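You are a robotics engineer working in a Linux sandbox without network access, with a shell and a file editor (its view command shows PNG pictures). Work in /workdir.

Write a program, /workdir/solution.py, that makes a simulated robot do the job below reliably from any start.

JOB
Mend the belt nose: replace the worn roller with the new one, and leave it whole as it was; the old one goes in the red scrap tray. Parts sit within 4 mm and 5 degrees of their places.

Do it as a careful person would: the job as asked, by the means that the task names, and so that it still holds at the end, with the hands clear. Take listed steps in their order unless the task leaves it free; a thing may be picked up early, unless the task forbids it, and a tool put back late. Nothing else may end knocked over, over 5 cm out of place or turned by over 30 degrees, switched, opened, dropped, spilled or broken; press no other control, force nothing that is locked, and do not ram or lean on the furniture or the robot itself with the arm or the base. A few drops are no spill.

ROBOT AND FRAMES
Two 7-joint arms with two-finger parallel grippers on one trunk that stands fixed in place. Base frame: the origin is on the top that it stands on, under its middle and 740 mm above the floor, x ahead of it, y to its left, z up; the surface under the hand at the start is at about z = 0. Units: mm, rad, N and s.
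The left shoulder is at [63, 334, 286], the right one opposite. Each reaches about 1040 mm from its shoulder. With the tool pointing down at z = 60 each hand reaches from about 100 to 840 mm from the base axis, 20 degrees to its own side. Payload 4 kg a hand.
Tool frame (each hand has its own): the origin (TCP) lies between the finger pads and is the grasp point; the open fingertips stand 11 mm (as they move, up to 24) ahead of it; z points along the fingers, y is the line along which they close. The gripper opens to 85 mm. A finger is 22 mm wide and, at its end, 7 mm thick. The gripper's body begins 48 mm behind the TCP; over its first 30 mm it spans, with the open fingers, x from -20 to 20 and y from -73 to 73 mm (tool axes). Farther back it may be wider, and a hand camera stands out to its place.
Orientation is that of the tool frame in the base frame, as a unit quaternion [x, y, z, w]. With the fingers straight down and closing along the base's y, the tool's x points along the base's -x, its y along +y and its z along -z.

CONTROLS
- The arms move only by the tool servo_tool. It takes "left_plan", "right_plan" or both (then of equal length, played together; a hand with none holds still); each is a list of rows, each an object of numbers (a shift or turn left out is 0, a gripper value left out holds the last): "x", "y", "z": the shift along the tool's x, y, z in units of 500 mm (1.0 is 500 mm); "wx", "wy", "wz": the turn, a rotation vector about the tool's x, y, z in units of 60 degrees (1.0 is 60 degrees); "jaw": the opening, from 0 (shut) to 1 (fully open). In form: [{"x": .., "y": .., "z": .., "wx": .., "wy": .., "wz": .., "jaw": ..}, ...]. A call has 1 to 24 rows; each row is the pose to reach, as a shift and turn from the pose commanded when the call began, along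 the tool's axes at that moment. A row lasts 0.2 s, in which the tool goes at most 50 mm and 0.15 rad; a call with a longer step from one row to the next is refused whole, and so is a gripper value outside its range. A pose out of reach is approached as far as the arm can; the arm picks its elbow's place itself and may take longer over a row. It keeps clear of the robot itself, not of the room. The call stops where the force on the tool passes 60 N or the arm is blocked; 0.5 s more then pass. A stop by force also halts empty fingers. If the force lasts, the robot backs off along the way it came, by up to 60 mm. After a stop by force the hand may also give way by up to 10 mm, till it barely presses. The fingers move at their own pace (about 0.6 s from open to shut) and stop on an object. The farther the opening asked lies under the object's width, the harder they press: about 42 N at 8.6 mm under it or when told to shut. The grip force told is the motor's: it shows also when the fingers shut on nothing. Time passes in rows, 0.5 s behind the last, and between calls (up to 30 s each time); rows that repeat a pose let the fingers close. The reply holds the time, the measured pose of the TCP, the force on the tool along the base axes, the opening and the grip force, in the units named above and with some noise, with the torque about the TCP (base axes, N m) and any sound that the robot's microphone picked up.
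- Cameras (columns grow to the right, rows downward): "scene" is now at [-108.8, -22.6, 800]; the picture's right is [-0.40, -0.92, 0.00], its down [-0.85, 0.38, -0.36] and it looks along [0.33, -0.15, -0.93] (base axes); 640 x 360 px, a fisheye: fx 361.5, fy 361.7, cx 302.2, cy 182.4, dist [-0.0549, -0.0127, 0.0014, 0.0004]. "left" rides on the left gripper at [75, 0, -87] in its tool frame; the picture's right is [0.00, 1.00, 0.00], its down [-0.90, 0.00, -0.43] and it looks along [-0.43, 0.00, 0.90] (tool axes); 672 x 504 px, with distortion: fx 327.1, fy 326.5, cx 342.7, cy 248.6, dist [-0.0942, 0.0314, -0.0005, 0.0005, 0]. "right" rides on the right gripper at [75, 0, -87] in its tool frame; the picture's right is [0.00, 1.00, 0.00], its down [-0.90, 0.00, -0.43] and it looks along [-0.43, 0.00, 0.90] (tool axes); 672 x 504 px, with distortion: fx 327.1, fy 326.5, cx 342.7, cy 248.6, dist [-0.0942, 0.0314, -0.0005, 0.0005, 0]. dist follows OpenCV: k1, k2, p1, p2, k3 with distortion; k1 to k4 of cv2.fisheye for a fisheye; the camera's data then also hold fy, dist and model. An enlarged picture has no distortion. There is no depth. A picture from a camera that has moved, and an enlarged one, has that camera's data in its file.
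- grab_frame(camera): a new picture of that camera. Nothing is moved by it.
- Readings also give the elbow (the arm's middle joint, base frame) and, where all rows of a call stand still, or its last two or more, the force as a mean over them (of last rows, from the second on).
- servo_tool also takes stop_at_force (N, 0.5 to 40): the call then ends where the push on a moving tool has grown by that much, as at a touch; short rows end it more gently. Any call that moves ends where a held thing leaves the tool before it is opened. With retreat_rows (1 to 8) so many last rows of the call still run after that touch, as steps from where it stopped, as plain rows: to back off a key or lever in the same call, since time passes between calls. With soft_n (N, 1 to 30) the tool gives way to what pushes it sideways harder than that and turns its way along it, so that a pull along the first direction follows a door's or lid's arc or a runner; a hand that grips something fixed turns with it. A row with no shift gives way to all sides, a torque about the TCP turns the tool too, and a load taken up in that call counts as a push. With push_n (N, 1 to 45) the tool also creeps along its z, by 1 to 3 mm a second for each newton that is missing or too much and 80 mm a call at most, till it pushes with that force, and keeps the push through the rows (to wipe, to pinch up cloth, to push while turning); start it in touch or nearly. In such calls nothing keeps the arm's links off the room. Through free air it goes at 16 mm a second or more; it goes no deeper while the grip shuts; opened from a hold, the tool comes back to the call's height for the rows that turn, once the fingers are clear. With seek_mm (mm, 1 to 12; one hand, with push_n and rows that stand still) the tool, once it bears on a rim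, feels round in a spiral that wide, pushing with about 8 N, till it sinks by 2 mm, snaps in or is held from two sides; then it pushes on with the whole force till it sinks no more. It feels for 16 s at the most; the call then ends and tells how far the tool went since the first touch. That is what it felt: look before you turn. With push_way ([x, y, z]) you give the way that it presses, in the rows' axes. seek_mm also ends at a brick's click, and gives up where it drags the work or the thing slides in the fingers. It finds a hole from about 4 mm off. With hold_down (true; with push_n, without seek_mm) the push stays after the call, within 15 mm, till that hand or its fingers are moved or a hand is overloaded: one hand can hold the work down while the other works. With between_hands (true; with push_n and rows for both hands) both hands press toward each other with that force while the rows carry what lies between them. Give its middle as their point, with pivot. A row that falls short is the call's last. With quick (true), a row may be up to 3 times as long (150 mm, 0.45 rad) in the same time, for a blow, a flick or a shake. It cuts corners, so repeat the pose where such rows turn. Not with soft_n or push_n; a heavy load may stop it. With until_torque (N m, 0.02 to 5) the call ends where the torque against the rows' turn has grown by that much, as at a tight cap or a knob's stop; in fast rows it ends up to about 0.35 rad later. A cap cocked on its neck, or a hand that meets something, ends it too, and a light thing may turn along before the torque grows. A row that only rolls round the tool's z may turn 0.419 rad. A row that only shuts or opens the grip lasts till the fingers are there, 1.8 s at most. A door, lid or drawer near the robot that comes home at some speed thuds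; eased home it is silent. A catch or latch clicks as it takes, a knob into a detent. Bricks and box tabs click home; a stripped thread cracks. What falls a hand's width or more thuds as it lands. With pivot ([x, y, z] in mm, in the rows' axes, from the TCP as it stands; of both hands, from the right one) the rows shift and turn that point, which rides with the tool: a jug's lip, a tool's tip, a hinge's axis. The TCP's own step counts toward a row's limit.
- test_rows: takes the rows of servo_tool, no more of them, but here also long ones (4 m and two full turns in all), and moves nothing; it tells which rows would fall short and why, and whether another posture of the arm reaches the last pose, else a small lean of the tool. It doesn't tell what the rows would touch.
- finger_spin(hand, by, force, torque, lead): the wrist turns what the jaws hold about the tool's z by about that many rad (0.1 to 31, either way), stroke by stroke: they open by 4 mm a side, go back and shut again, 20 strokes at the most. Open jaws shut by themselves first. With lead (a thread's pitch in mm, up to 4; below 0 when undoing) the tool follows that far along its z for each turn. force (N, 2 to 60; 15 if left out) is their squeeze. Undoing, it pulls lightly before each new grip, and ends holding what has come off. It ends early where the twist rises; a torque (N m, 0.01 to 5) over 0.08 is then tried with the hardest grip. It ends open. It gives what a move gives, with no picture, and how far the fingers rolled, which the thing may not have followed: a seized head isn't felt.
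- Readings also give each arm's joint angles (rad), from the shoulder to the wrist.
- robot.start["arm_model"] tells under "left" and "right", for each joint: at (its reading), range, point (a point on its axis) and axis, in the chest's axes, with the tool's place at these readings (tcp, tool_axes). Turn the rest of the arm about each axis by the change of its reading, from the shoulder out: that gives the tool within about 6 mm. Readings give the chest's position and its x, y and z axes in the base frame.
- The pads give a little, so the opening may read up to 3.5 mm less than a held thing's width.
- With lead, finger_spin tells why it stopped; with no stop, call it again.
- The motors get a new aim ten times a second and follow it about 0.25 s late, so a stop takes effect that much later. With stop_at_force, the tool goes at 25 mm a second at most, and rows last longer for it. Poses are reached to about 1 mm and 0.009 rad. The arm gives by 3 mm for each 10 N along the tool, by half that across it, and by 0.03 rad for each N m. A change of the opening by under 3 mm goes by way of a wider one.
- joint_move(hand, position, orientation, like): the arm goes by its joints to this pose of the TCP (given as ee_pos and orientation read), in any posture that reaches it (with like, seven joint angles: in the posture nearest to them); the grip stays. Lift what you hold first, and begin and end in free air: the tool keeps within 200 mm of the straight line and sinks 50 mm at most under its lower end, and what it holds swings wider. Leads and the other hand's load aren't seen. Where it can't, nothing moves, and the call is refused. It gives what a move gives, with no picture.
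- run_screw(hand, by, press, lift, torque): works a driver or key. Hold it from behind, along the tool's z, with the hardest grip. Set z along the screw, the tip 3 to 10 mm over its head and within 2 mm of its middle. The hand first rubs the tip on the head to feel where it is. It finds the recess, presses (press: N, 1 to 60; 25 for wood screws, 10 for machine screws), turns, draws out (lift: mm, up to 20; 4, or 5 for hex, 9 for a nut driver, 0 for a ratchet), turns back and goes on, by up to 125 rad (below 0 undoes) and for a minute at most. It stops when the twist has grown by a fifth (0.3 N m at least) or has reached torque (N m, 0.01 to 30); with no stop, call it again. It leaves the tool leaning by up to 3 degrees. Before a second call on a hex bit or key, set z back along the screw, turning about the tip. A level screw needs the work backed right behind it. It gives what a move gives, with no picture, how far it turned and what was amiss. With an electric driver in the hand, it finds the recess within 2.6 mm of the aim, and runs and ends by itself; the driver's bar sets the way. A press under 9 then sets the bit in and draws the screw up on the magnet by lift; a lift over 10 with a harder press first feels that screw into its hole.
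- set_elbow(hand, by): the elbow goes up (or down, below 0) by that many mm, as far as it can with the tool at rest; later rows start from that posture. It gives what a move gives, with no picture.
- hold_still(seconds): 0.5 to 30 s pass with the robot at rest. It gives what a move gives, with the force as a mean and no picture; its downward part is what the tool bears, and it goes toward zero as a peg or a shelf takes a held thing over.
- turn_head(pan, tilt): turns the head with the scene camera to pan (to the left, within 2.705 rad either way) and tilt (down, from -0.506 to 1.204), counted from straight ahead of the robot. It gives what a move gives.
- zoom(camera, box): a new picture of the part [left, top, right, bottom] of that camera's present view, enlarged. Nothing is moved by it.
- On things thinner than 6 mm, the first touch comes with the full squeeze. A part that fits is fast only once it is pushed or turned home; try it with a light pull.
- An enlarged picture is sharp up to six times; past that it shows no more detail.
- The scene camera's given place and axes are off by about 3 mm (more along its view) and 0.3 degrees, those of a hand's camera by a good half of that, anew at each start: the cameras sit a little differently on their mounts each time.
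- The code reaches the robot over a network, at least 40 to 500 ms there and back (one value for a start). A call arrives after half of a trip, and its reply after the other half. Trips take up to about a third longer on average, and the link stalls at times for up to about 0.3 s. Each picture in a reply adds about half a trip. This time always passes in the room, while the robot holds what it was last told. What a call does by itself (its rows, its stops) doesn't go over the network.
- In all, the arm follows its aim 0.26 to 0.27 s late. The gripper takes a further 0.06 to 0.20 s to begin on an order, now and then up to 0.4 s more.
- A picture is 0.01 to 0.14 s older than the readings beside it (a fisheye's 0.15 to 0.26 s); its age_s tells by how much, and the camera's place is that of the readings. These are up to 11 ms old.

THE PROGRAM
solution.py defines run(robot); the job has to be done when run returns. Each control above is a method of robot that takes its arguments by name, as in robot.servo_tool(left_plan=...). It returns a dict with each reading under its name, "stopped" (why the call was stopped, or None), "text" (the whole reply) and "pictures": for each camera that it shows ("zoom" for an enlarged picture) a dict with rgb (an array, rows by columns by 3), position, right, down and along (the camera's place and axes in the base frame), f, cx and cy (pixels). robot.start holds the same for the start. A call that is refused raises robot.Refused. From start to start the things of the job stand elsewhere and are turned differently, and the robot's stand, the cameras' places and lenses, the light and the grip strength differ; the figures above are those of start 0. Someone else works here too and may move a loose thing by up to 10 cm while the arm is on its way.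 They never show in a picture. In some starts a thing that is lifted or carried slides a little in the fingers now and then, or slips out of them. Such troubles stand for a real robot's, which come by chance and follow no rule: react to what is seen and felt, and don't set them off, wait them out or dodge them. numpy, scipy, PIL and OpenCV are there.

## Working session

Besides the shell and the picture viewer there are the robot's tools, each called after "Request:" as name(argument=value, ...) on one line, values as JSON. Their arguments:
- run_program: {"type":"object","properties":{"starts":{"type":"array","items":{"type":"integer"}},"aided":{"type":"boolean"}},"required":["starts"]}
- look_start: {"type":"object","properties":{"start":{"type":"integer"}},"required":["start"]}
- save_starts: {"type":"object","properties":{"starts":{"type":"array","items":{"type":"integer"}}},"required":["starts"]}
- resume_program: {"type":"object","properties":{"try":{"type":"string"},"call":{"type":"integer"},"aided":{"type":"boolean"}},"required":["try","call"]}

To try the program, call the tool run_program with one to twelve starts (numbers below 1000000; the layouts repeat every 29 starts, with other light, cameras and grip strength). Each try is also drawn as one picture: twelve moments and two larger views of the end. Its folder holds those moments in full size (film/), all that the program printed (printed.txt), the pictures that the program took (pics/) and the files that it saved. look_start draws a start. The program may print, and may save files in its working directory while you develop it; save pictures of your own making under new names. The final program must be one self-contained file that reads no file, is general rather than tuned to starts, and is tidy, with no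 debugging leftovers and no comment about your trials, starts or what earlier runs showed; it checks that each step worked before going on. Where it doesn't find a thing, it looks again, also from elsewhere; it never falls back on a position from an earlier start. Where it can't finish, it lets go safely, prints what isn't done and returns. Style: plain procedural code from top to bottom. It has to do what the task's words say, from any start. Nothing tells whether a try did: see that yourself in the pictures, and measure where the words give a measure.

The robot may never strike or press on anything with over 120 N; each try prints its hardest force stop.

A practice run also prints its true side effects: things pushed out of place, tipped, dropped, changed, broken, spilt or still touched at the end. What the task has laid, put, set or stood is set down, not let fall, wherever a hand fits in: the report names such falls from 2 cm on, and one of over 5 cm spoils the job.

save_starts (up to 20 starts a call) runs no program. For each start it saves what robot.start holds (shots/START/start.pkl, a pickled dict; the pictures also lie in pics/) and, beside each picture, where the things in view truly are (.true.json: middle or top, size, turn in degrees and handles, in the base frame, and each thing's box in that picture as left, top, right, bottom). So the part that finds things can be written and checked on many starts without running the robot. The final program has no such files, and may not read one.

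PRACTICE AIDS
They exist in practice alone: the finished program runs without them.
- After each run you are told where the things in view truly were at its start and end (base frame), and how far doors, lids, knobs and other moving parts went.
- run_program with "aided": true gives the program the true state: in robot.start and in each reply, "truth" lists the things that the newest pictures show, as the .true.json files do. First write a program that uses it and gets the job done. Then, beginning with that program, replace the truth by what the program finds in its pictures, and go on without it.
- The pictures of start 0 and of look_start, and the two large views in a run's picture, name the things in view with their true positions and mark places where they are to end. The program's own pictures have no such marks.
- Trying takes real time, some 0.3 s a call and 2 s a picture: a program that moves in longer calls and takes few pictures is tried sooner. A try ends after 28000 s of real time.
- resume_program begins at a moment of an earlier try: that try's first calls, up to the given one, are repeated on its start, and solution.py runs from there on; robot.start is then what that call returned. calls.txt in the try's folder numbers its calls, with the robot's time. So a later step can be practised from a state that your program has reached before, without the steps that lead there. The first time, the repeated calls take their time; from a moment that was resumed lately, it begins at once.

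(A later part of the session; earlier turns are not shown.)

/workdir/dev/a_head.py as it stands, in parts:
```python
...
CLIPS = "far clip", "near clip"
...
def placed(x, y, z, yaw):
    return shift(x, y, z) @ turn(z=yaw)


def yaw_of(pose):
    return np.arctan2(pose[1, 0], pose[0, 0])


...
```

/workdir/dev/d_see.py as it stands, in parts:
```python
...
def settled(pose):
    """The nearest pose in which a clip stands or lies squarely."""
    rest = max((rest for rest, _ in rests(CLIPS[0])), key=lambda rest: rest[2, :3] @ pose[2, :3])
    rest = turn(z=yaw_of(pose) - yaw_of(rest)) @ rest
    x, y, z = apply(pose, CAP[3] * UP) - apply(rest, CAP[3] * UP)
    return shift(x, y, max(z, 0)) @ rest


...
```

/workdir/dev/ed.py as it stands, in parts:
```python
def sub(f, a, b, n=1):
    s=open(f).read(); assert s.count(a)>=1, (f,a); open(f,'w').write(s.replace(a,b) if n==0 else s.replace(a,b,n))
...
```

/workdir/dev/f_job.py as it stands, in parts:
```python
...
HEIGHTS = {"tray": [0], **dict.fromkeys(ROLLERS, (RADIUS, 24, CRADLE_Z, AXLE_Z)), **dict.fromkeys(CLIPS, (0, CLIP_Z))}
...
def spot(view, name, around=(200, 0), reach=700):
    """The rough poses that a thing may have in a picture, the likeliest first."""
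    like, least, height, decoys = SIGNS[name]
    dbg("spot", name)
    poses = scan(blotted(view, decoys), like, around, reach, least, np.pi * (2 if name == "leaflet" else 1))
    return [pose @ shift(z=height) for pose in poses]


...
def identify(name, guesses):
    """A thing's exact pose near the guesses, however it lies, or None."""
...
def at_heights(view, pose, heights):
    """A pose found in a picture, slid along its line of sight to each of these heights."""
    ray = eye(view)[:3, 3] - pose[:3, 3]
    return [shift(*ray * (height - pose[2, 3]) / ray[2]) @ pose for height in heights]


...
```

```bash
cd /workdir && cat dev/f_job.py dev/dbg.py dev/t_drop.py dev/tall.py; cat lg.sh sum.sh ev.sh
```

```text
# ---------------------------------------------------------------- finding things

# For each thing: how it looks from above, the least score, the height of its frame and what could be taken for it.
SIGNS = {"nose": (like_nose, 0.42, 0, ()),
         "leaflet": (like_leaflet, 0.42, 0, ()),
         "tray": (like_tray, 0.42, 0, ()),
         "cradle": (like_cradle, 0.55, 0, ("nose", "tray", "leaflet", NEW)),
         WORN: (like_worn_roller, 0.35, RADIUS + 6, ("leaflet",)),
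         NEW: (like_new_roller, 0.22, RADIUS + 6, ("leaflet",)),
         CLIPS[0]: (like_clip, 0.35, 0, ("leaflet", CLIPS[1])),
         CLIPS[1]: (like_clip, 0.35, 0, ("leaflet", CLIPS[0]))}
HEIGHTS = {"tray": [0], **dict.fromkeys(ROLLERS, (RADIUS, 24, CRADLE_Z, AXLE_Z)), **dict.fromkeys(CLIPS, (0, CLIP_Z))}

# How far a thing may be from where it is thought to be, in mm and degrees.
AT_REST = {"tray": (8, 5, 0, 0, 0, 2), **dict.fromkeys(ROLLERS, (5, 3, 1, 0, 0.2, 1.5)),
           **dict.fromkeys(CLIPS, (3, 3, 2, 0, 0, 4))}
ASKEW = {"tray": (12, 9, 0, 0, 0, 4), **dict.fromkeys(ROLLERS, (8, 5, 8, 0, 4, 3)),
         **dict.fromkeys(CLIPS, (2, 2, 2, 5, 4, 4))}
IN_SEAT = 0, 1.5, 4, 0, 1.5, 0.5
IN_HAND, FAR_IN_HAND = (3, 0.5, 3.5, 0.3, 3, 0.3), (8, 0.5, 8, 0.3, 8, 0.3)   # along the tool's axes


def spot(view, name, around=(200, 0), reach=700):
    """The rough poses that a thing may have in a picture, the likeliest first."""
    like, least, height, decoys = SIGNS[name]
    dbg("spot", name)
    poses = scan(blotted(view, decoys), like, around, reach, least, np.pi * (2 if name == "leaflet" else 1))
    return [pose @ shift(z=height) for pose in poses]


def pictures(name, poses):
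    """New pictures, from the head and from the hand, of a thing that has one of these poses."""
    corners = np.vstack([apply(pose, SHAPES[name].corners) for pose in poses])
    views = [close_up("scene", corners), close_up(job.hand, corners) if name in CLIPS else look(job.hand)]
    views = [view for view in views if view]
    for view in views:
        if job.held not in (None, name):
            view.robot = np.vstack([view.robot, carried(tool(), moving_balls())])
    return views


def identify(name, guesses):
    """A thing's exact pose near the guesses, however it lies, or None."""
    views, square = pictures(name, guesses), guesses
    if name in CLIPS:
        views = [blotted(view, SIGNS[name][3]) for view in views]
        guesses = tumbles(views, guesses[0])
        square = [settled(guess) for guess in guesses]
    return recognise(views, name, (square, AT_REST[name]), (guesses, ASKEW[name]))


def lookouts(point, distance):
    """Clear poses, well turned apart, in which the hand's camera faces a point."""
    poses = np.array([placed(*point, yaw) @ turn(y=lean) @ FINGERS_DOWN @ shift(z=-distance)
                      for yaw in np.radians(np.arange(0, 360, 15)) for lean in (0, -0.25, 0.25, -0.5, 0.5)])
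    roll = posture(poses)[3][2]
    cost = strain(poses, moving_balls()) + 5 * (1 + poses[:, 2, 2]) + (roll / 4) ** 2
    chosen = []
    for k in np.argsort(cost):
        if cost[k] < 4 and all(abs(roll[k] - roll[other]) > 1.4 for other in chosen):
            chosen.append(k)
    return poses[sorted(chosen, key=lambda k: roll[k])]


def views_round(point):
    """Pairs of pictures of the table round a point, with the arm in a new place for each."""
    for pose in [*lookouts([*point, 0], 240), *lookouts(job.places["nose"][:3, 3], 300), job.home]:
        with suppress(Blocked):
            travel(pose)
            yield [look(job.hand), look("scene")]


def at_heights(view, pose, heights):
    """A pose found in a picture, slid along its line of sight to each of these heights."""
    ray = eye(view)[:3, 3] - pose[:3, 3]
    return [shift(*ray * (height - pose[2, 3]) / ray[2]) @ pose for height in heights]


def find(name, last, first=()):
    """Look for a thing, in given pictures first and then round its last pose and elsewhere, and note its place."""
    job.places.pop(name, None)
    for views in chain([first], views_round(last[:2, 3])):
        for view in views:
            for rough in spot(view, name, *(() if view.camera == "scene" else (tool()[:2, 3], 300))):
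                pose = identify(name, at_heights(view, rough, HEIGHTS[name]))
                if pose is not None:
                    job.places[name] = min(pose, pose @ HALF_TURN, key=lambda way: gap(way, last)[1])
                    return
    raise GiveUp(f"the {name} can't be found")


def check_place(name):
    """See whether a thing is still where it was, and find it if it isn't. True if it was."""
    last = job.places[name]
    level = placed(*last[:3, 3], yaw_of(last))
    square = [settled(last)] if name in CLIPS else [level, *at_heights(job.survey, level, HEIGHTS[name])]
    trials = [(square, AT_REST[name]), ([last], ASKEW[name])]
    if name in ROLLERS and np.linalg.norm(last[:3, 3] - seat()[:3, 3]) < 5:
        trials = [([last], IN_SEAT)]
    pose = recognise(pictures(name, square), name, *trials)
    if pose is None:
        find(name, last)
    else:
        job.places[name] = pose
    return pose is not None


def find_nose():
    """Find the nose with the head's camera, its x pointing away from the arm that will work on it."""
    for pan in (0.0, -0.6, 0.6):
        note(job.robot.turn_head(pan=pan, tilt=1.2))
        job.survey = look("scene")
        for nose in spot(job.survey, "nose"):
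            job.places["nose"] = nose
            choose_arm()
            if np.dot(nose[:2, 0], nose[:2, 3] - job.shoulder[:2]) < 0:
                job.places["nose"] = nose @ HALF_TURN
            return
    raise GiveUp("the belt nose can't be found")


def sight_clip(camera, name, sightings):
    """Add a sighting of a seated clip and bring the nose and the cameras in line with it."""
    view = close_up(camera, apply(post(name), SHAPES[name].corners))
    pose = recognise([view], name, ([post(name)], (5, 5, 2, 0, 0, 2)))
    if pose is not None:
        sightings.append((view, name, np.linalg.inv(eye(view)) @ pose))
        calibrate(sightings)
    job.places.update({WORN: seat(), **{clip: post(clip) for clip in CLIPS}})


def survey():
    """Find all the things; then gauge the nose from close by, with the hand turned several ways."""
    find_nose()
    sightings = []
    for name in CLIPS:
        sight_clip("scene", name, sightings)
    for leaflet in spot(job.survey, "leaflet")[:1]:
        job.places["leaflet"] = leaflet
    for name in ("tray", NEW):
        find(name, seat(), [job.survey])
    under = placed(*job.places[NEW][:2, 3], 0, yaw_of(job.places[NEW]))
    job.places["cradle"] = [*spot(job.survey, "cradle", under[:2, 3], 250), under][0]
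    rough = job.places["nose"]
    for name in reversed(CLIPS):
        for pose in lookouts(post(name)[:3, 3] + 17 * UP, 75):
            travel(pose, holds(name)[0].gape)
            sight_clip(job.hand, name, sightings)
        if not any(view.camera == job.hand and seen == name for view, seen, _ in sightings):
            raise GiveUp(f"the {name} isn't on its post")
    for name in {"leaflet", "tray", "cradle", NEW} & set(job.places):
        job.places[name] = job.places["nose"] @ np.linalg.inv(rough) @ job.places[name]


# ---------------------------------------------------------------- handling parts

def post(name):
    return job.places["nose"] @ POSTS[name]


def seat():
    return job.places["nose"] @ shift(z=AXLE_Z)


def part():
    """The pose of the held part."""
    return tool() @ np.linalg.inv(job.grip)


def try_grip(name, hold):
    """Close the fingers on a part and lift it out. True if it came along."""
    job.kind, target = hold.kind, hold.pose @ hold.grip
    if not at(target @ DRAWN_BACK, 5) or abs(opening() - job.kind.gape) > 3:
        travel(target @ DRAWN_BACK, job.kind.gape)
    if not feel_to(target, 5):
        move(target)
    if at(target, 6):
        set_jaw(0)
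        if holding():
            job.held, job.grip = name, slid(hold.grip, hold.pose)
            rise = 20 if name in CLIPS and hold.pose[2, 3] > CLIP_Z - 5 else 45
            if not feel_to(shift(z=rise) @ tool(), 25, 6) or tool()[2, 3] > target[2, 3] + 15:
                return True
            feel_to(target, 6)
    release()
    return False


def fetch(name, goal):
    """Pick a part up, after a last look from close by. True if this grip can take it to its goal."""
    job.balks = []
    for _ in range(8):
        hold = plan_grip(name, goal)
        with suppress(Blocked):
            travel(hold.pose @ hold.grip @ DRAWN_BACK, hold.kind.gape)
            if not check_place(name) and gap(job.places[name], hold.pose)[0] > 4:
                continue
            hold = plan_grip(name, goal)
            if try_grip(name, hold):
                job.balks = []
                return hold.direct
        job.balks.append(hold.pose @ hold.grip)
    raise GiveUp(f"the {name} can't be picked up")


def release():
    job.held = None
    set_jaw(job.kind.gape)
    move(tool() @ DRAWN_BACK)


def slid(grip, pose):
    """A grip changed to suit a pose of the part, as far as it can slide and turn between the pads."""
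    old, new = np.linalg.inv(grip), np.linalg.inv(tool()) @ pose
    x, _, z = new[:3, 3] - old[:3, 3]
    angle = Rotation.from_matrix(new[:3, :3] @ old[:3, :3].T).as_rotvec()[1]
    return grip @ shift(*old[:3, 3]) @ turn(y=-angle) @ shift(*-old[:3, 3] - [x, 0, z])


def check_grip():
    """See how the held part lies in the fingers. True if the pictures show it."""
    guesses = [tool() @ turn(y=angle) @ np.linalg.inv(job.grip) for angle in (0, -0.1, 0.1)]
    pose = recognise(pictures(job.held, guesses), job.held, (guesses, IN_HAND), (guesses, FAR_IN_HAND))
    if pose is not None:
        job.grip = slid(job.grip, pose)
    return pose is not None


def bring(goal, above):
    """Carry the held part over its goal and check the grip. Returns the goal as the part will lie."""
    goal = plan_release(goal)
    travel(shift(z=above) @ goal @ job.grip)
    check_grip()
    return goal


def lower(goal, start, force, step=4.0):
    """Let the held part straight down on its goal till it bears. Returns how far above it stays."""
    feel_to(shift(z=start) @ goal @ job.grip, 6, 8)
    feel_to(shift(z=-7) @ goal @ job.grip, force, step)
    dbg("lowered", six(np.linalg.inv(goal) @ part()), job.sounds)
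    return part()[2, 3] - goal[2, 3]


def transfer(name, goal, put=None):
    """Take a part and put it at its goal, or just set it aside.

    If the grip doesn't suit the goal, the part is set down somewhere better first;
    if it is lost on the way or doesn't end at its goal, it is picked up again.
    """
    taken = []
    for _ in range(8):
        try:
            with suppress(Blocked):
                if fetch(name, goal()) and put and put(name):
                    return
            if job.held:
                set_aside(name, goal(), taken)
                if not put:
                    return
        except Lost:
            dbg("LOST", name)
            last = part()
            release()
            find(name, last)
    raise GiveUp(f"the {name} can't be put in its place")


def leave(name, goal):
    """Let go of a part. Returns where it then lies, in the frame of its goal."""
    job.places[name] = goal
    release()
    check_place(name)
    return np.linalg.inv(goal) @ job.places[name]


def set_aside(name, goal, taken):
    """Set the held part down on the table, in a spot that it hasn't had before."""
    for _ in range(3):
        taken.append(parking(goal, taken))
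        with suppress(Blocked):
            place = bring(taken[-1], 45)
            if lower(place, 12, 3, 3) < 8:
                break
            move(shift(z=30) @ tool())
    else:
        raise GiveUp(f"there is no room to set the {name} down")
    leave(name, place)


def tray_bed():
    return job.places["tray"] @ shift(z=TRAY_FLOOR + RADIUS)


def scrap_roller(name):
    for _ in range(4):
        bring(tray_bed(), 55)
        if not check_place("tray"):
            continue
        if lower(plan_release(tray_bed()), 35, 6) < 12:
            leave(name, tray_bed())
            check_place("tray")
            ends = apply(np.linalg.inv(tray_bed()) @ job.places[name], [(-BODY, 0, 0), (BODY, 0, 0)])
            return (np.abs(ends) < (TRAY[0] - 10, TRAY[1] - 12, 12)).all()
        move(shift(z=30) @ tool())
    return False


def seat_roller(name):
    """An end that catches on its post is pushed up in the fingers; it drops in when the roller is slid downhill."""
    goal = bring(seat(), 55)
    level, height = job.grip, lower(goal, 40, 10, 3)
    for _ in range(2):
        if height > 3 and check_grip():
            downhill = -np.sign(part()[2, 0]) * part()[:3, 0] * [1, 1, 0]
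            goal, job.grip = shift(*3.5 * downhill) @ goal, level
            height = lower(goal, height + 1, 10, 3)
    if height > 3:
        move(shift(z=45) @ tool())
        check_grip()
        return False
    return (np.abs(leave(name, seat())[:3, 3]) < 5).all()


def snap_clip(name):
    for _ in range(3):
        goal = bring(post(name), 25)
        job.sounds.clear()
        height = lower(goal, 13, 16, 2)
        if not heard("snap"):
            play([tool()], push_n=22, seek_mm=4, push_way=(-UP @ tool()[:3, :3]).tolist())
            height = part()[2, 3] - goal[2, 3]
        if heard("snap") or height < 1.5:
            offset = leave(name, post(name))[:3, 3]
            return np.linalg.norm(offset) < (5 if heard("snap") else 2)
        move(shift(z=20) @ tool())
    return False


def let_go():
    """Set down what is held, where it came from if the way there is clear."""
    with suppress(GiveUp, Lost, job.robot.Refused):
        bring(job.places[job.held], 45)
    with suppress(Lost, job.robot.Refused):
        feel_to(shift(z=-tool()[2, 3]) @ tool(), 6)
    release()


# ---------------------------------------------------------------- the job

def begin(robot):
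    job.robot, job.reading, job.sounds = robot, robot.start, []
    job.hand = job.held = None
    job.places, job.cast, job.balks = {}, {}, []
    read_build()
    job.mounts = {camera: np.eye(4) for camera in robot.start["pictures"]}
    job.views = {camera: develop(camera, picture) for camera, picture in robot.start["pictures"].items()}
    job.seats = {hand: np.linalg.inv(tool(hand)) @ job.views[hand].pose for hand in job.shoulders}
    track(robot.start)


def run(robot):
    begin(robot)
    to_do = ["take the clips off", "put the worn roller in the tray", "fit the new roller", "put the clips back on"]
    try:
        survey()
        for name in CLIPS:
            transfer(name, partial(post, name))
        to_do.pop(0)
        transfer(WORN, tray_bed, scrap_roller)
        to_do.pop(0)
        transfer(NEW, seat, seat_roller)
        to_do.pop(0)
        for name in reversed(CLIPS):
            transfer(name, partial(post, name), snap_clip)
        to_do.pop(0)
    except (GiveUp, robot.Refused) as reason:
        print(f"Stopped: {reason}. Not done: {'; '.join(to_do)}.")
        if job.held:
            let_go()
    if job.hand:
        with suppress(GiveUp, robot.Refused):
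            travel(job.home)
    if not to_do:
        print("The belt nose is mended and the worn roller is in the scrap tray.")
import pickle
np.set_printoptions(precision=1, suppress=True, linewidth=170)
DBG = SimpleNamespace(n=0, last={}, truth=[])
def six(e): return np.append(e[:3, 3], np.degrees(Rotation.from_matrix(e[:3, :3]).as_rotvec()))
def dbg(*a):
    with open('log.txt', 'a') as f: print("  #", *a, file=f)
def changes():
    out = []
    for t in DBG.last.pop('fresh', []):
        if 'centre' not in t: continue
        c = np.array(t['centre']); loc = apply(np.linalg.inv(tool()), c) if job.hand else c
        if job.held and np.linalg.norm(loc) < 60 and t['name'][-4:] == job.held[-4:]:
            if np.linalg.norm(loc - DBG.last.get('loc', 0)) > 1.6 or abs(t['tilt'] - DBG.last.get('tilt', 0)) > 3:
                out.append(f"[{t['name'][:4]} in hand {loc} tilt {t['tilt']}]"); DBG.last['loc'], DBG.last['tilt'] = loc, t['tilt']
        elif not any(n == t['name'] and np.linalg.norm(c - p) < 2.5 for n, p in DBG.last.get('seen', [])):
            out.append(f"[{t['name'][:4]} {c} {t['yaw']} {t['tilt']}]"); DBG.last.setdefault('seen', []).append((t['name'], c))
    return ' '.join(out)
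def log(goal, options):
    r, h = job.reading, job.hand
    d, a = gap(tool(), goal)
    stop = r['stopped'] or ''
    if 'changed by as much' in stop: stop = 'TOUCH'
    with open('log.txt', 'a') as f:
        print(f"t={r['time']}", np.array(r[h + '_ee_pos']), f"e={d:.1f}/{a:.3f}", 'F', np.array(r[h + '_force']), 'w', r[h + '_gripper_width'], r[h + '_grip_force'],
          options or '', [l for l in r['text'].split('\n') if l.startswith('heard')] or '', stop, changes(), file=f)
def true_pose(truth, name, near):
    ts = [t for t in truth if t['name'] == {'tray': 'scrap tray'}.get(name, 'keeper clip' if 'clip' in name else name)]
    if not ts: return None
    t = min(ts, key=lambda t: np.linalg.norm(near[:3, 3] - t['centre'])); c = t['centre']
    yaw = yaw_of(near) + wrap(np.radians(t['yaw'] + (0 if 'roller' in name else 90)) - yaw_of(near), np.pi)
    return placed(*c[:2], c[2] - (17 if 'clip' in name else 15 if name == 'tray' else 0), yaw)
def keep(tag, views, **more):
    DBG.n += 1
    small = lambda v: dict(camera=v.camera, lens={**v.lens, 'rgb': cv2.imencode('.jpg', v.lens['rgb'][..., ::-1], [1, 98, cv2.IMWRITE_JPEG_SAMPLING_FACTOR, 0x111111])[1]}, robot=v.robot, cast=job.cast[v.camera])
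    pickle.dump(dict(tag=tag, views=[small(v) for v in views if v], truth=DBG.truth, tool=tool() if job.hand else None, time=job.reading['time'], held=job.held,
                     places=job.places, mounts=dict(job.mounts), **more), open(f'look{DBG.n:02d}_{tag.replace(" ", "_")}.pkl', 'wb'))
    if 'pose' in more:
        T = true_pose(DBG.truth, more['name'], more['pose'])
        e = '' if T is None else f"ERR {six(np.linalg.inv(T) @ more['pose'])[[0, 1, 2, 5]]}"
        dbg(DBG.n, tag, '+' if more['taken'] else '-', 'held' if job.held == more['name'] else '', ''.join(v.camera[0] for v in views), 'd', six(np.linalg.inv(more['guess']) @ more['pose']), 'sup', (more['support'][:3] * 100).astype(int), 'fill', round(more['fill'], 2), e, changes())
def track(reply):
    DBG.last['fresh'] = reply.get('truth', [])
    for t in reply.get('truth', []):
        if 'centre' not in t: continue
        same = [o for o in DBG.truth if o['name'] == t['name']]
        if len(same) >= (2 if t['name'] == 'keeper clip' else 1):
            DBG.truth.remove(min(same, key=lambda o: np.linalg.norm(np.array(o['centre']) - t['centre'])))
        elif same and np.linalg.norm(np.array(same[0]['centre']) - t['centre']) < 5: DBG.truth.remove(same[0])
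        DBG.truth.append(t)




_bring = bring
RNG = np.random.default_rng()
DBG.drops = {}
ODDS = {WORN: 0.25, NEW: 0.25, CLIPS[0]: 0.3, CLIPS[1]: 0.3}


def bring(goal, above):
    if sum(DBG.drops.values()) < 3 and not DBG.drops.get(job.held) and RNG.uniform() < ODDS[job.held]:
        DBG.drops[job.held] = 1
        way = route(shift(z=above) @ plan_release(goal) @ job.grip, moving_balls())[1]
        k = int((len(way) - 2) * RNG.uniform(0, 1) ** 1.3)
        if k:
            play(way[:k])
        dbg('DROP', job.held, k, len(way), part()[:3, 3])
        play(way[k:k + 3], jaw=job.kind.width + 6)
        raise Lost
    return _bring(goal, above)
# re-run the saved non-held looks through the present identify/check_place logic
exec(open('/workdir/dev/offj.py').read())
from multiprocessing import Pool
T={}; KS=[]
def tool(h=None): return T['t']
def keep(*a,**k): KS.append(k)
def one(run):
    out=[]; prev=None
    for L in looks(run,'*'+sys.argv[1]):
        if not hasattr(L,'name') or L.held==L.name or len(L.views)<1 or prev==L.time: continue
        prev=L.time; T['t']=L.tool; job.held=L.held; name=L.name
        gs,sp=L.trials[0] if hasattr(L,'trials') else (getattr(L,'guesses',[L.guess]),L.spread)
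        if name in CLIPS and sp[0]==5: continue
        globals()['pictures']=lambda *a: L.views
        KS.clear(); t=time.time()
        if len(gs)==4 and not(name in CLIPS and 0) or name not in L.places: p=identify(name,gs if name not in CLIPS else [L.guess]); how='id'
        else:
            job.survey=SimpleNamespace(pose=shift(-105,0,800),camera='scene'); job.places=dict(L.places)
            globals()['find']=lambda *a: None
            p=job.places[name] if check_place(name) else None; how='ck'
        def err(p):
            Tp=true_pose(L.truth,name,p)
            if Tp is None: return np.zeros(4)
            if name in CLIPS:
                e=apply(p,[0,0,17])-apply(Tp,[0,0,17]); tt=min([t for t in L.truth if t['name']=='keeper clip'],key=lambda t:np.linalg.norm(p[:3,3]-t['centre']))['tilt']
                return np.append(e,(tilt(p)-tt)/2)
            return np.append((p[:3,3]-Tp[:3,3])@Tp[:3,:3],np.degrees(wrap(yaw_of(p)-yaw_of(Tp),np.pi)))
        out.append((L.file[:19],how,None if p is None else err(p),'old',err(L.pose),[(int(k['taken']),*(k['support'][:3]*100).astype(int).tolist(),round(float(k['fill']),1)) for k in KS],round(time.time()-t,1)))
    return out
runs=[r.split('/')[-1] for p in sys.argv[2].split(',') for r in sorted(glob.glob('/workdir/runs/'+p+'*'))]
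R=[o for x in Pool(2).imap(one,runs) for o in x]
lim=float(sys.argv[3]); W=np.array([0.5 if 'worn' in sys.argv[1] else 1,1,1,1])
for o in R:
    if o[2] is None and (np.abs(o[4])*W).max()<15 or o[2] is not None and (np.abs(o[2])*W).max()>lim or (np.abs(o[4])*W).max()>lim and o[2] is not None: print(re.sub(r'\s+',' ',' '.join(map(str,o))))
print(len(R),'second trial',np.mean([len(o[5])>1 for o in R]).round(2),'second taken',np.mean([len(o[5])>1 and o[5][1][0] for o in R]).round(2),'cpu',np.mean([o[-1] for o in R]))
#!/bin/bash
sed -e "s/'stop_at_force'/sf/" -e 's/  */ /g' -e 's/\[ /[/g' -e 's/\. / /g' -e 's/\.\]/]/g' runs/$1*/log.txt | sed -n "${2:-1},${3:-9999}p" | cut -c1-${4:-200}
#!/bin/bash
# sum.sh RUN: the unusual lines of each log
for d in runs/$1*; do echo "== $d $(tail -1 $d/printed.txt | cut -c1-70)"; python3 - $d <<'PY'
import sys,re
L=open(sys.argv[1]+'/log.txt').read().split('\n')
gr=[];lo=[]
for l in L:
    l=re.sub(r'\s+',' ',l).replace('[ ','[')
    if '# grip' in l: gr.append(l.split()[-1]); continue
    if '# lowered' in l: lo.append(re.findall(r'[-\d.]+',l)[2]); continue
    m=re.search(r'ERR \[([^\]]*)\]',l)
    if m:
        e=[abs(float(x)) for x in m.group(1).split()]
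        f=float(re.search(r'fill ([\d.]+)',l).group(1))
        lim=(9 if 'tray' in l else 7 if 'worn' in l else 4.2)
        if max(e)>lim or f<.7: print('  ',l[:150])
    elif 'LOST' in l or 'stopped in' in l or 'push_n' in l or 'thud' in l: print('  ',l[:190])
    elif '# route' in l and float(l.split()[3])>1.5: print('  ',l[:150])
print('   grips',' '.join(gr[1::2]),'| lowered',' '.join(lo))
PY
done
#!/bin/bash
# ev.sh RUN: planning-level events from the first trouble on
./lg.sh $1 1 999 400 | sed -n '/DROP\|LOST/,$p' | grep -vE '# route [0-9.]+ (0|0.[0-9]*)$|# spot|# peak' | sed -e 's/ all \[[^]]*\]//' -e 's/array//g' -e 's/ERR \[[^]]*\]//' -e 's/ F \[[^]]*\] w / w/' | grep -E '#|TOUCH|stopped|\[(keep|worn|new|scra|leaf)|e=[1-9][0-9]' | sed -n "${2:-1},${3:-999}p" | cut -c1-${4:-165}
```

```bash
cd /workdir && cat dev/offj.py dev/off.py dev/show.py dev/ed.py && ls runs | sed 's/_.*//' | sort | uniq -c | tail -15 && time OMP_NUM_THREADS=1 python3 dev/tall.py clip 023 3.5 2>&1 | cut -c1-170
```

```text
exec(open('/workdir/dev/off.py').read())
src=open('/workdir/dev/dbg.py').read(); exec(src[src.index('def true_pose'):src.index('def keep')]); exec(src[src.index('def six'):src.index('def dbg')])
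exec(open('/workdir/dev/e_grip.py').read()); exec(open('/workdir/dev/f_job.py').read())
K={}
def keep(*a,**k): K.update(k)
def tilt(p): return np.degrees(np.arccos(np.clip(p[2,2],-1,1))).round()
import sys,glob,time; sys.path.insert(0,'/workdir'); sys.path.insert(0,'/workdir/dev')
from pic import load, Image, json; from mont import mont
exec(open('/workdir/dev/a_head.py').read()+open('/workdir/dev/b_plan.py').read()+open('/workdir/dev/d_see.py').read())
np.set_printoptions(precision=1,suppress=True,linewidth=190)
job.cast={}; job.mounts={c:np.eye(4) for c in('scene','left','right')}
def dbg(*a): pass
def keep(*a,**k): pass
job.held=None
RB=[np.array([[0,0,-5000,1.]])]
def robot_balls(): return RB[0]
CAM=shift(75,0,-87); CAM[:3,:3]=np.array([[0,1,0],[-.902,0,-.431],[-.431,0,.902]]).T
def hview(f,w):
    v=develop(f.split('_')[-1].split('.')[0],load(f)); T=v.pose@np.linalg.inv(CAM); b=hand_balls(w); v.robot=np.column_stack([apply(T,b[:,:3]),b[:,3]]); v.tool=T; return v
def draw(v,shape,poses,sc=2,crop=None):
    im=cv2.resize(v.lens['rgb'],None,fx=sc,fy=sc,interpolation=cv2.INTER_CUBIC)
    for pose,col in zip(poses,((0,255,0),(0,128,255),(255,0,255))):
        _,s,o=outline(v,shape,np.linalg.inv(eye(v))@pose)
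        for a,b in zip(s,o): cv2.circle(im,tuple(np.int32((a+.5)*sc*16-8)),16,col,-1,cv2.LINE_AA,4)
    im=Image.fromarray(im)
    if crop:
        c=(project(v,poses[0][:3,3]+[0,0,10])*sc).astype(int); im=im.crop((c[0]-crop*sc,c[1]-crop*sc,c[0]+crop*sc,c[1]+crop*sc))
    return im
import pickle
def looks(run,pat='*'):
    for f in sorted(glob.glob(f'/workdir/runs/{run}/look{pat}.pkl')):
        d=pickle.load(open(f,'rb')); vs=[]
        for s in d['views']:
            rgb=cv2.imdecode(s['lens']['rgb'],1); p={**s['lens'],'rgb':rgb if run.startswith('011') else rgb[...,::-1].copy()}; job.cast[s['camera']]=s['cast']; RB[0]=s['robot']; vs.append(develop(s['camera'],p))
        job.mounts=d['mounts']; job.places=d.get('places',{}); d['views']=vs; d['file']=f.split('runs/')[1]; yield SimpleNamespace(**d)
def tpose(L,name,near):
    ts=[t for t in L.truth if t['name']==('keeper clip' if 'clip' in name else name)]
    t=min(ts,key=lambda t:np.linalg.norm(near[:3,3]-t['centre'])); c=t['centre']
    if 'clip' in name: return placed(*c[:2],c[2]-17,yaw_of(near)+wrap(np.radians(t['yaw']+90)-yaw_of(near),np.pi))
    return placed(*c,yaw_of(near)+wrap(np.radians(t['yaw'])-yaw_of(near),np.pi))
def err(T,m):
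    e=np.linalg.inv(T)@m; return np.append(e[:3,3],np.degrees(Rotation.from_matrix(e[:3,:3]).as_rotvec()))
exec(open('/workdir/dev/off.py').read())
# show.py RUN n1,n2,.. [layer] 
ims=[];lab=[]
for spec in sys.argv[1].split('+'):
  run,ns=spec.split(':')
  for n in ns.split(','):
    for L in looks(run+'*',f'{int(n):02d}_*'):
        for v in L.views:
            S=SHAPES.get(getattr(L,'name',''))
            ims.append(draw(v,S,[L.pose],1) if S else Image.fromarray(v.lens['rgb'])); lab.append(n+L.tag)
            for lay in sys.argv[2:]:
                ims.append(Image.fromarray(np.uint8(v.layers[getattr(S,lay,lay)].clip(0,1)*255)).convert('RGB')); lab.append(lay)
mont(ims,'/tmp/m1.png',4,420,lab)
def sub(f, a, b, n=1):
    s=open(f).read(); assert s.count(a)>=1, (f,a); open(f,'w').write(s.replace(a,b) if n==0 else s.replace(a,b,n))
def between(f, start, end, new):
    s=open(f).read(); i=s.index(start); j=s.index(end,i) if end else len(s); open(f,'w').write(s[:i]+new+s[j:])
A,B,C,D,E,F=['/workdir/dev/'+n+'.py' for n in ('a_head','b_plan','c_move','d_see','e_grip','f_job')]
     12 009
      1 010
      1 011
      1 012
      2 013
      3 014
     12 015
      3 016
     12 017
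      2 018
      2 019
     12 020
      6 021
      6 022
     12 023
023_start232/look14 ck [-105.4 107.3 0.4 0. ] old [-105.4 107.3 0.4 0. ] [(1, 73, 95, 79, 1.0)] 0.2
023_start232/look32 id [-99.9 92.1 1.5 0. ] old [-99.9 92.1 1.3 0. ] [(1, 92, 98, 94, 1.0)] 2.9
023_start232/look33 ck [-99.5 92.1 0.6 0. ] old [-99.5 92.1 0.5 0. ] [(1, 86, 95, 92, 1.0)] 0.2
023_start234/look24 id [-1.8 1.3 3.6 0. ] old [-1.1 0.9 2. 0. ] [(1, 92, 98, 91, 1.0)] 2.7
023_start234/look30 ck [90.2 82.2 -0.3 0. ] old [90.3 82.2 -0.3 0. ] [(1, 97, 95, 95, 1.0)] 0.2
023_start234/look31 ck [90.5 82.3 -0.3 0. ] old [90.5 82.4 -0.4 0. ] [(1, 86, 88, 87, 1.0)] 0.1
023_start234/look32 id [75.9 67. -5.5 50.5] old [75.4 67.1 -5.9 50.5] [(1, 57, 61, 60, 1.0), (1, 90, 90, 82, 1.0)] 3.9
023_start234/look33 ck [76.5 67.8 -6.8 50.5] old [76.4 67.8 -6.9 50.5] [(1, 92, 76, 78, 0.8), (0, 91, 80, 83, 0.8)] 0.5
023_start234/look36 ck [180.3 19.7 -0.3 0. ] old [180.3 19.7 -0.3 0. ] [(1, 96, 98, 98, 1.0)] 0.2
023_start234/look37 ck [180.6 20.6 -0.1 0. ] old [180.6 20.6 -0.1 0. ] [(1, 86, 86, 86, 1.0)] 0.1
023_start234/look52 ck None old [ 0.2 -1. -0.1 0. ] [(0, 35, 27, 36, 0.5), (0, 36, 29, 39, 0.5)] 0.8
023_start235/look13 id [ 7.1 -7. -15.3 54.5] old [ 8.1 -7.9 -15.3 50.5] [(0, 58, 67, 54, 1.0), (1, 59, 72, 61, 1.0)] 3.8
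023_start236/look34 ck None old [-0.5 0.1 -0.9 0. ] [(0, 92, 42, 51, 1.0), (0, 91, 42, 51, 1.0)] 0.7
023_start236/look35 id [-1. 4. -4.6 87. ] old [-0.4 0.3 1. 0. ] [(0, 47, 83, 74, 1.0), (1, 52, 84, 80, 1.0)] 4.5
023_start242/look13 id [-0.3 -0.7 0.6 0. ] old [ -2.9 -3.6 2.7 -39.5] [(1, 94, 97, 95, 1.0)] 3.1
023_start242/look19 id [-0.3 -0.3 1.6 0. ] old [ -8.9 -5.3 6.7 -39.5] [(1, 97, 98, 94, 1.0)] 3.4
023_start246/look13 id [-122.7 99.4 1.4 0. ] old [-122.6 99.5 1.1 0. ] [(1, 83, 93, 93, 1.0)] 2.7
023_start246/look14 ck [-122.8 100.4 0.7 1. ] old [-123. 100.8 0.5 0. ] [(1, 69, 88, 61, 1.0), (1, 91, 89, 90, 1.0)] 0.5
129 second trial 0.19 second taken 0.05 cpu 0.8124031007751937
real	0m58.883s
user	1m49.481s
sys	0m5.202s
```

```bash
cd /workdir && OMP_NUM_THREADS=1 python3 dev/show.py '023_start236:34+023_start242:13+023_start235:13' edges hollow orange
```

```text
(no output)
```

View /tmp/m1.png

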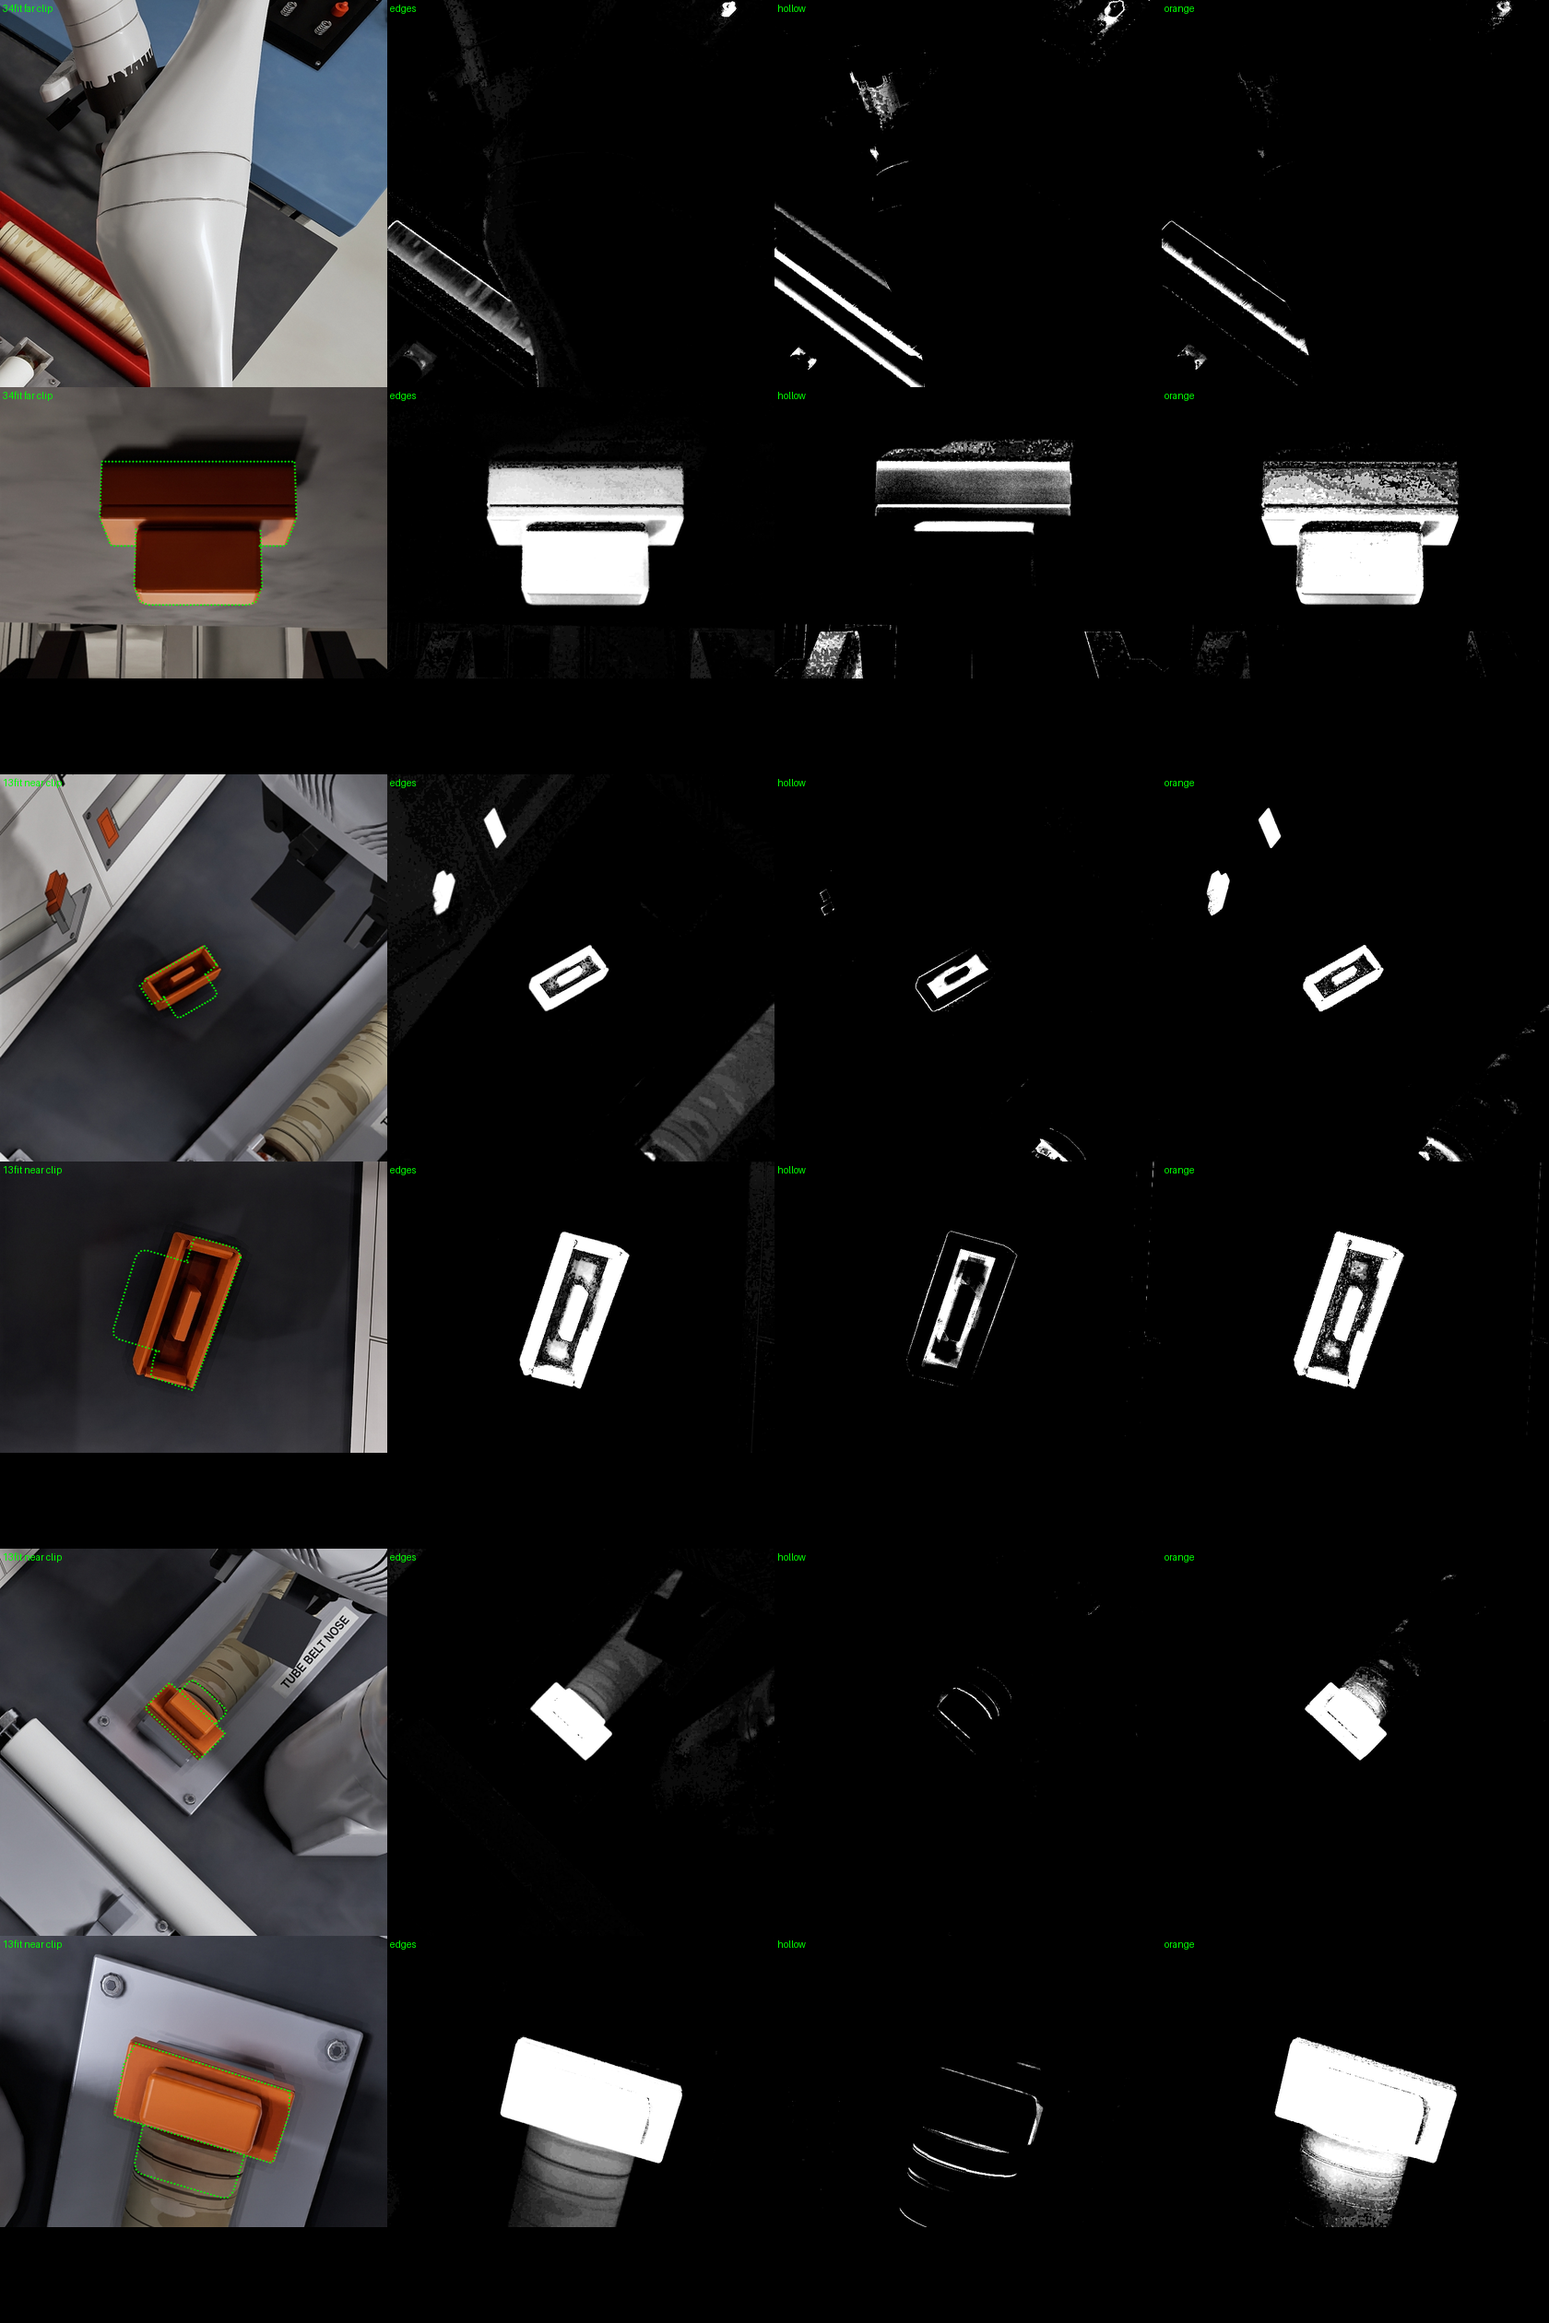

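```bash
cd /workdir && cp -r dev bak/dev_023 && python3 - <<'EOF'
exec(open('dev/ed.py').read())
sub(F,"        square = [settled(guess) for guess in guesses]\n","        square = square + [settled(guess) for guess in guesses]\n")
sub('dev/tall.py',"p=identify(name,gs if name not in CLIPS else [L.guess])","p=identify(name,gs if name not in CLIPS else rough(L,name))")
sub('dev/tall.py',"def one(run):","""def rough(L,name):
    r=spot(L.views[-1],name,L.pose[:2,3],60)
    return at_heights(L.views[-1],r[0],HEIGHTS[name]) if r else [placed(*L.guess[:2,3],0,yaw_of(L.guess))]
def one(run):""")
sub('dev/tall.py',"if len(gs)==4 and not(name in CLIPS and 0) or name not in L.places:","if len(gs)>=4 and name not in CLIPS or name not in L.places or len(sys.argv)>4:")
EOF
time OMP_NUM_THREADS=1 python3 dev/tall.py clip 017,023 3 2>&1 | grep -vE '\[-?[0-9]{2,3}\.[0-9]* .*old \[-?[0-9]{2,3}\.' | cut -c1-170
```

```text
017_start147/look11 ck [ 0.1 -0.9 -0.7 1. ] old [-2. 1.4 -2. 7. ] [(0, 69, 50, 59, 0.9), (1, 92, 64, 72, 0.9)] 0.8
017_start147/look13 ck [-2.3 1.1 -1.6 8.5] old [ 0.9 -0.9 0.4 2.5] [(0, 66, 50, 59, 0.9), (1, 87, 68, 69, 0.8)] 0.8
017_start147/look15 ck [ 0.3 -0.7 -0.7 1. ] old [-2.1 1.7 -2.4 7.5] [(0, 69, 49, 58, 0.9), (1, 93, 61, 69, 0.9)] 1.6
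017_start147/look17 ck [-2.3 1.3 -1.6 8.5] old [ 0.9 -0.7 0.3 3. ] [(0, 68, 50, 58, 0.9), (1, 82, 67, 69, 0.8)] 1.3
017_start148/look23 ck [ 167.9 -192.8 -8. 50.5] old [ 168.9 -192.5 -6.2 49. ] [(1, 95, 98, 94, 1.0)] 0.3
017_start148/look39 ck [ 145.4 -200.1 -7.6 50.5] old [ 145.1 -201.7 -7.2 50. ] [(1, 94, 79, 89, 1.0)] 0.3
017_start148/look42 ck [ 145.8 -184.4 -1.1 0. ] old [ 145.4 -184.5 -1.3 0. ] [(1, 94, 71, 75, 1.0), (0, 95, 77, 81, 1.0)] 0.7
017_start148/look43 id [ 145.7 -184.6 0.4 0. ] old [ 145.9 -184.9 0.7 0.5] [(1, 79, 93, 86, 1.0)] 4.8
017_start148/look44 ck [ 146.8 -185. -1.3 0. ] old [ 146.3 -184. -0.2 0. ] [(1, 88, 90, 90, 1.0)] 0.3
017_start150/look10 id [-0.5 0.5 1. -0.5] old [-1.1 1.9 6.4 5. ] [(1, 97, 90, 90, 1.0)] 4.6
017_start150/look11 ck [-0.2 0.2 -0.5 -0.5] old [-0.3 1.9 3.9 9. ] [(1, 91, 76, 76, 1.0)] 0.3
017_start150/look13 ck None old [ 0.5 0.5 -0.3 0.5] [(0, 90, 40, 48, 1.0), (0, 80, 43, 52, 1.0)] 0.8
017_start150/look14 id [-0.4 -0.3 1.1 -0.5] old [-0.7 -0.6 1.4 -4. ] [(1, 95, 97, 91, 1.0)] 4.2
017_start150/look15 ck None old [ 1.1 -0.4 -0.4 -2.5] [(0, 84, 42, 51, 1.0), (0, 79, 42, 50, 1.0)] 0.8
017_start150/look16 id [-0.1 -0.4 1.1 -0.5] old [-0.5 -0.7 1.1 -3.5] [(1, 95, 97, 90, 1.0)] 4.0
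017_start150/look17 ck None old [ 0.3 0.3 -0.3 1. ] [(0, 75, 46, 55, 1.0), (0, 76, 46, 55, 1.0)] 0.7
017_start150/look18 id [-0.2 -0.3 1. -0.5] old [-0.5 -0.6 1.2 -3.5] [(1, 96, 97, 91, 1.0)] 4.2
017_start150/look19 ck None old [ 0.6 -0.8 -0.8 -2.5] [(0, 87, 41, 49, 1.0), (0, 80, 45, 54, 1.0)] 0.8
017_start150/look20 id [-0.4 -0.5 1.1 -0.5] old [-0.8 -0.7 1.2 -4. ] [(1, 96, 97, 90, 1.0)] 4.3
017_start150/look21 ck None old [ 1.2 -0.6 -0.8 -2.5] [(0, 78, 39, 48, 1.0), (0, 75, 44, 54, 1.0)] 0.8
017_start150/look22 id [-0.3 -0.5 0.9 -0.5] old [-0.6 -0.7 1.2 -4. ] [(1, 96, 97, 90, 1.0)] 4.0
017_start150/look23 ck None old [ 0.4 0.5 -0.3 0.5] [(0, 76, 40, 50, 1.0), (0, 75, 40, 49, 1.0)] 0.7
017_start150/look24 id [-0.1 -0.1 1.1 -0.5] old [-0.5 -0.4 1. -3.5] [(1, 97, 97, 92, 1.0)] 4.1
017_start155/look13 id [ 0.8 -1.6 -3. -0.5] old [ 2.4 -2.1 -7.2 -4. ] [(1, 92, 89, 87, 1.0)] 4.3
017_start155/look14 ck [-0.1 -0.1 -1.2 -0.5] old [ 2.4 0.4 -3.7 -5.5] [(1, 82, 95, 92, 0.9)] 0.3
017_start155/look15 id [ 0.2 -1.2 0.8 -0.5] old [ 0.2 -1.6 1.4 -5. ] [(1, 95, 99, 94, 1.0)] 4.3
017_start155/look16 ck [-0.2 -0.4 -1. -0.5] old [-0.6 -0.1 -1. -3.5] [(1, 96, 97, 97, 0.8)] 0.3
017_start155/look17 ck [-0.4 -0.4 -1. -0.5] old [-1. -0.6 -0.1 -4. ] [(1, 98, 98, 98, 1.0)] 0.2
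017_start155/look18 ck [ 0.1 -0.2 -0.9 -0.5] old [-0.5 -0.6 0. -3.5] [(1, 98, 98, 98, 1.0)] 0.2
017_start155/look19 ck [ 0.2 -0. -1.1 -0.5] old [-0.5 -0.3 -0.1 -3.5] [(1, 98, 98, 98, 0.9)] 0.3
017_start155/look21 id [-0.5 -0.7 3.3 -0.5] old [-0. -1.6 2. -4. ] [(1, 97, 99, 96, 1.0)] 4.0
017_start156/look15 id [-0.6 1.2 1.2 -0.5] old [-0.7 0.4 2.5 -9.5] [(1, 84, 98, 81, 1.0)] 3.2
023_start234/look52 ck None old [ 0.2 -1. -0.1 0. ] [(0, 35, 27, 36, 0.5), (0, 36, 29, 39, 0.5)] 0.7
023_start235/look13 id [ 0.9 -0.3 -0.4 0. ] old [ 8.1 -7.9 -15.3 50.5] [(1, 93, 96, 95, 1.0)] 4.4
023_start235/look16 id [ 0.4 0.2 -0.3 0. ] old [ 8.4 -7. -15.8 50.5] [(1, 96, 97, 96, 1.0)] 4.0
023_start235/look22 id [ 0.7 -0.2 0.4 0. ] old [ 8.5 -9.8 -17.1 50.5] [(1, 91, 94, 95, 1.0)] 4.7
023_start236/look34 ck None old [-0.5 0.1 -0.9 0. ] [(0, 92, 42, 51, 1.0), (0, 91, 42, 51, 1.0)] 0.4
023_start242/look13 id [-0.7 -0.7 1.6 0. ] old [ -2.9 -3.6 2.7 -39.5] [(1, 96, 97, 96, 1.0)] 2.9
023_start242/look19 id [-0.4 -0.3 1.7 0. ] old [ -8.9 -5.3 6.7 -39.5] [(1, 97, 98, 94, 1.0)] 3.2
266 second trial 0.21 second taken 0.1 cpu 1.150375939849624
real	2m47.885s
user	4m57.823s
sys	0m14.576s
```

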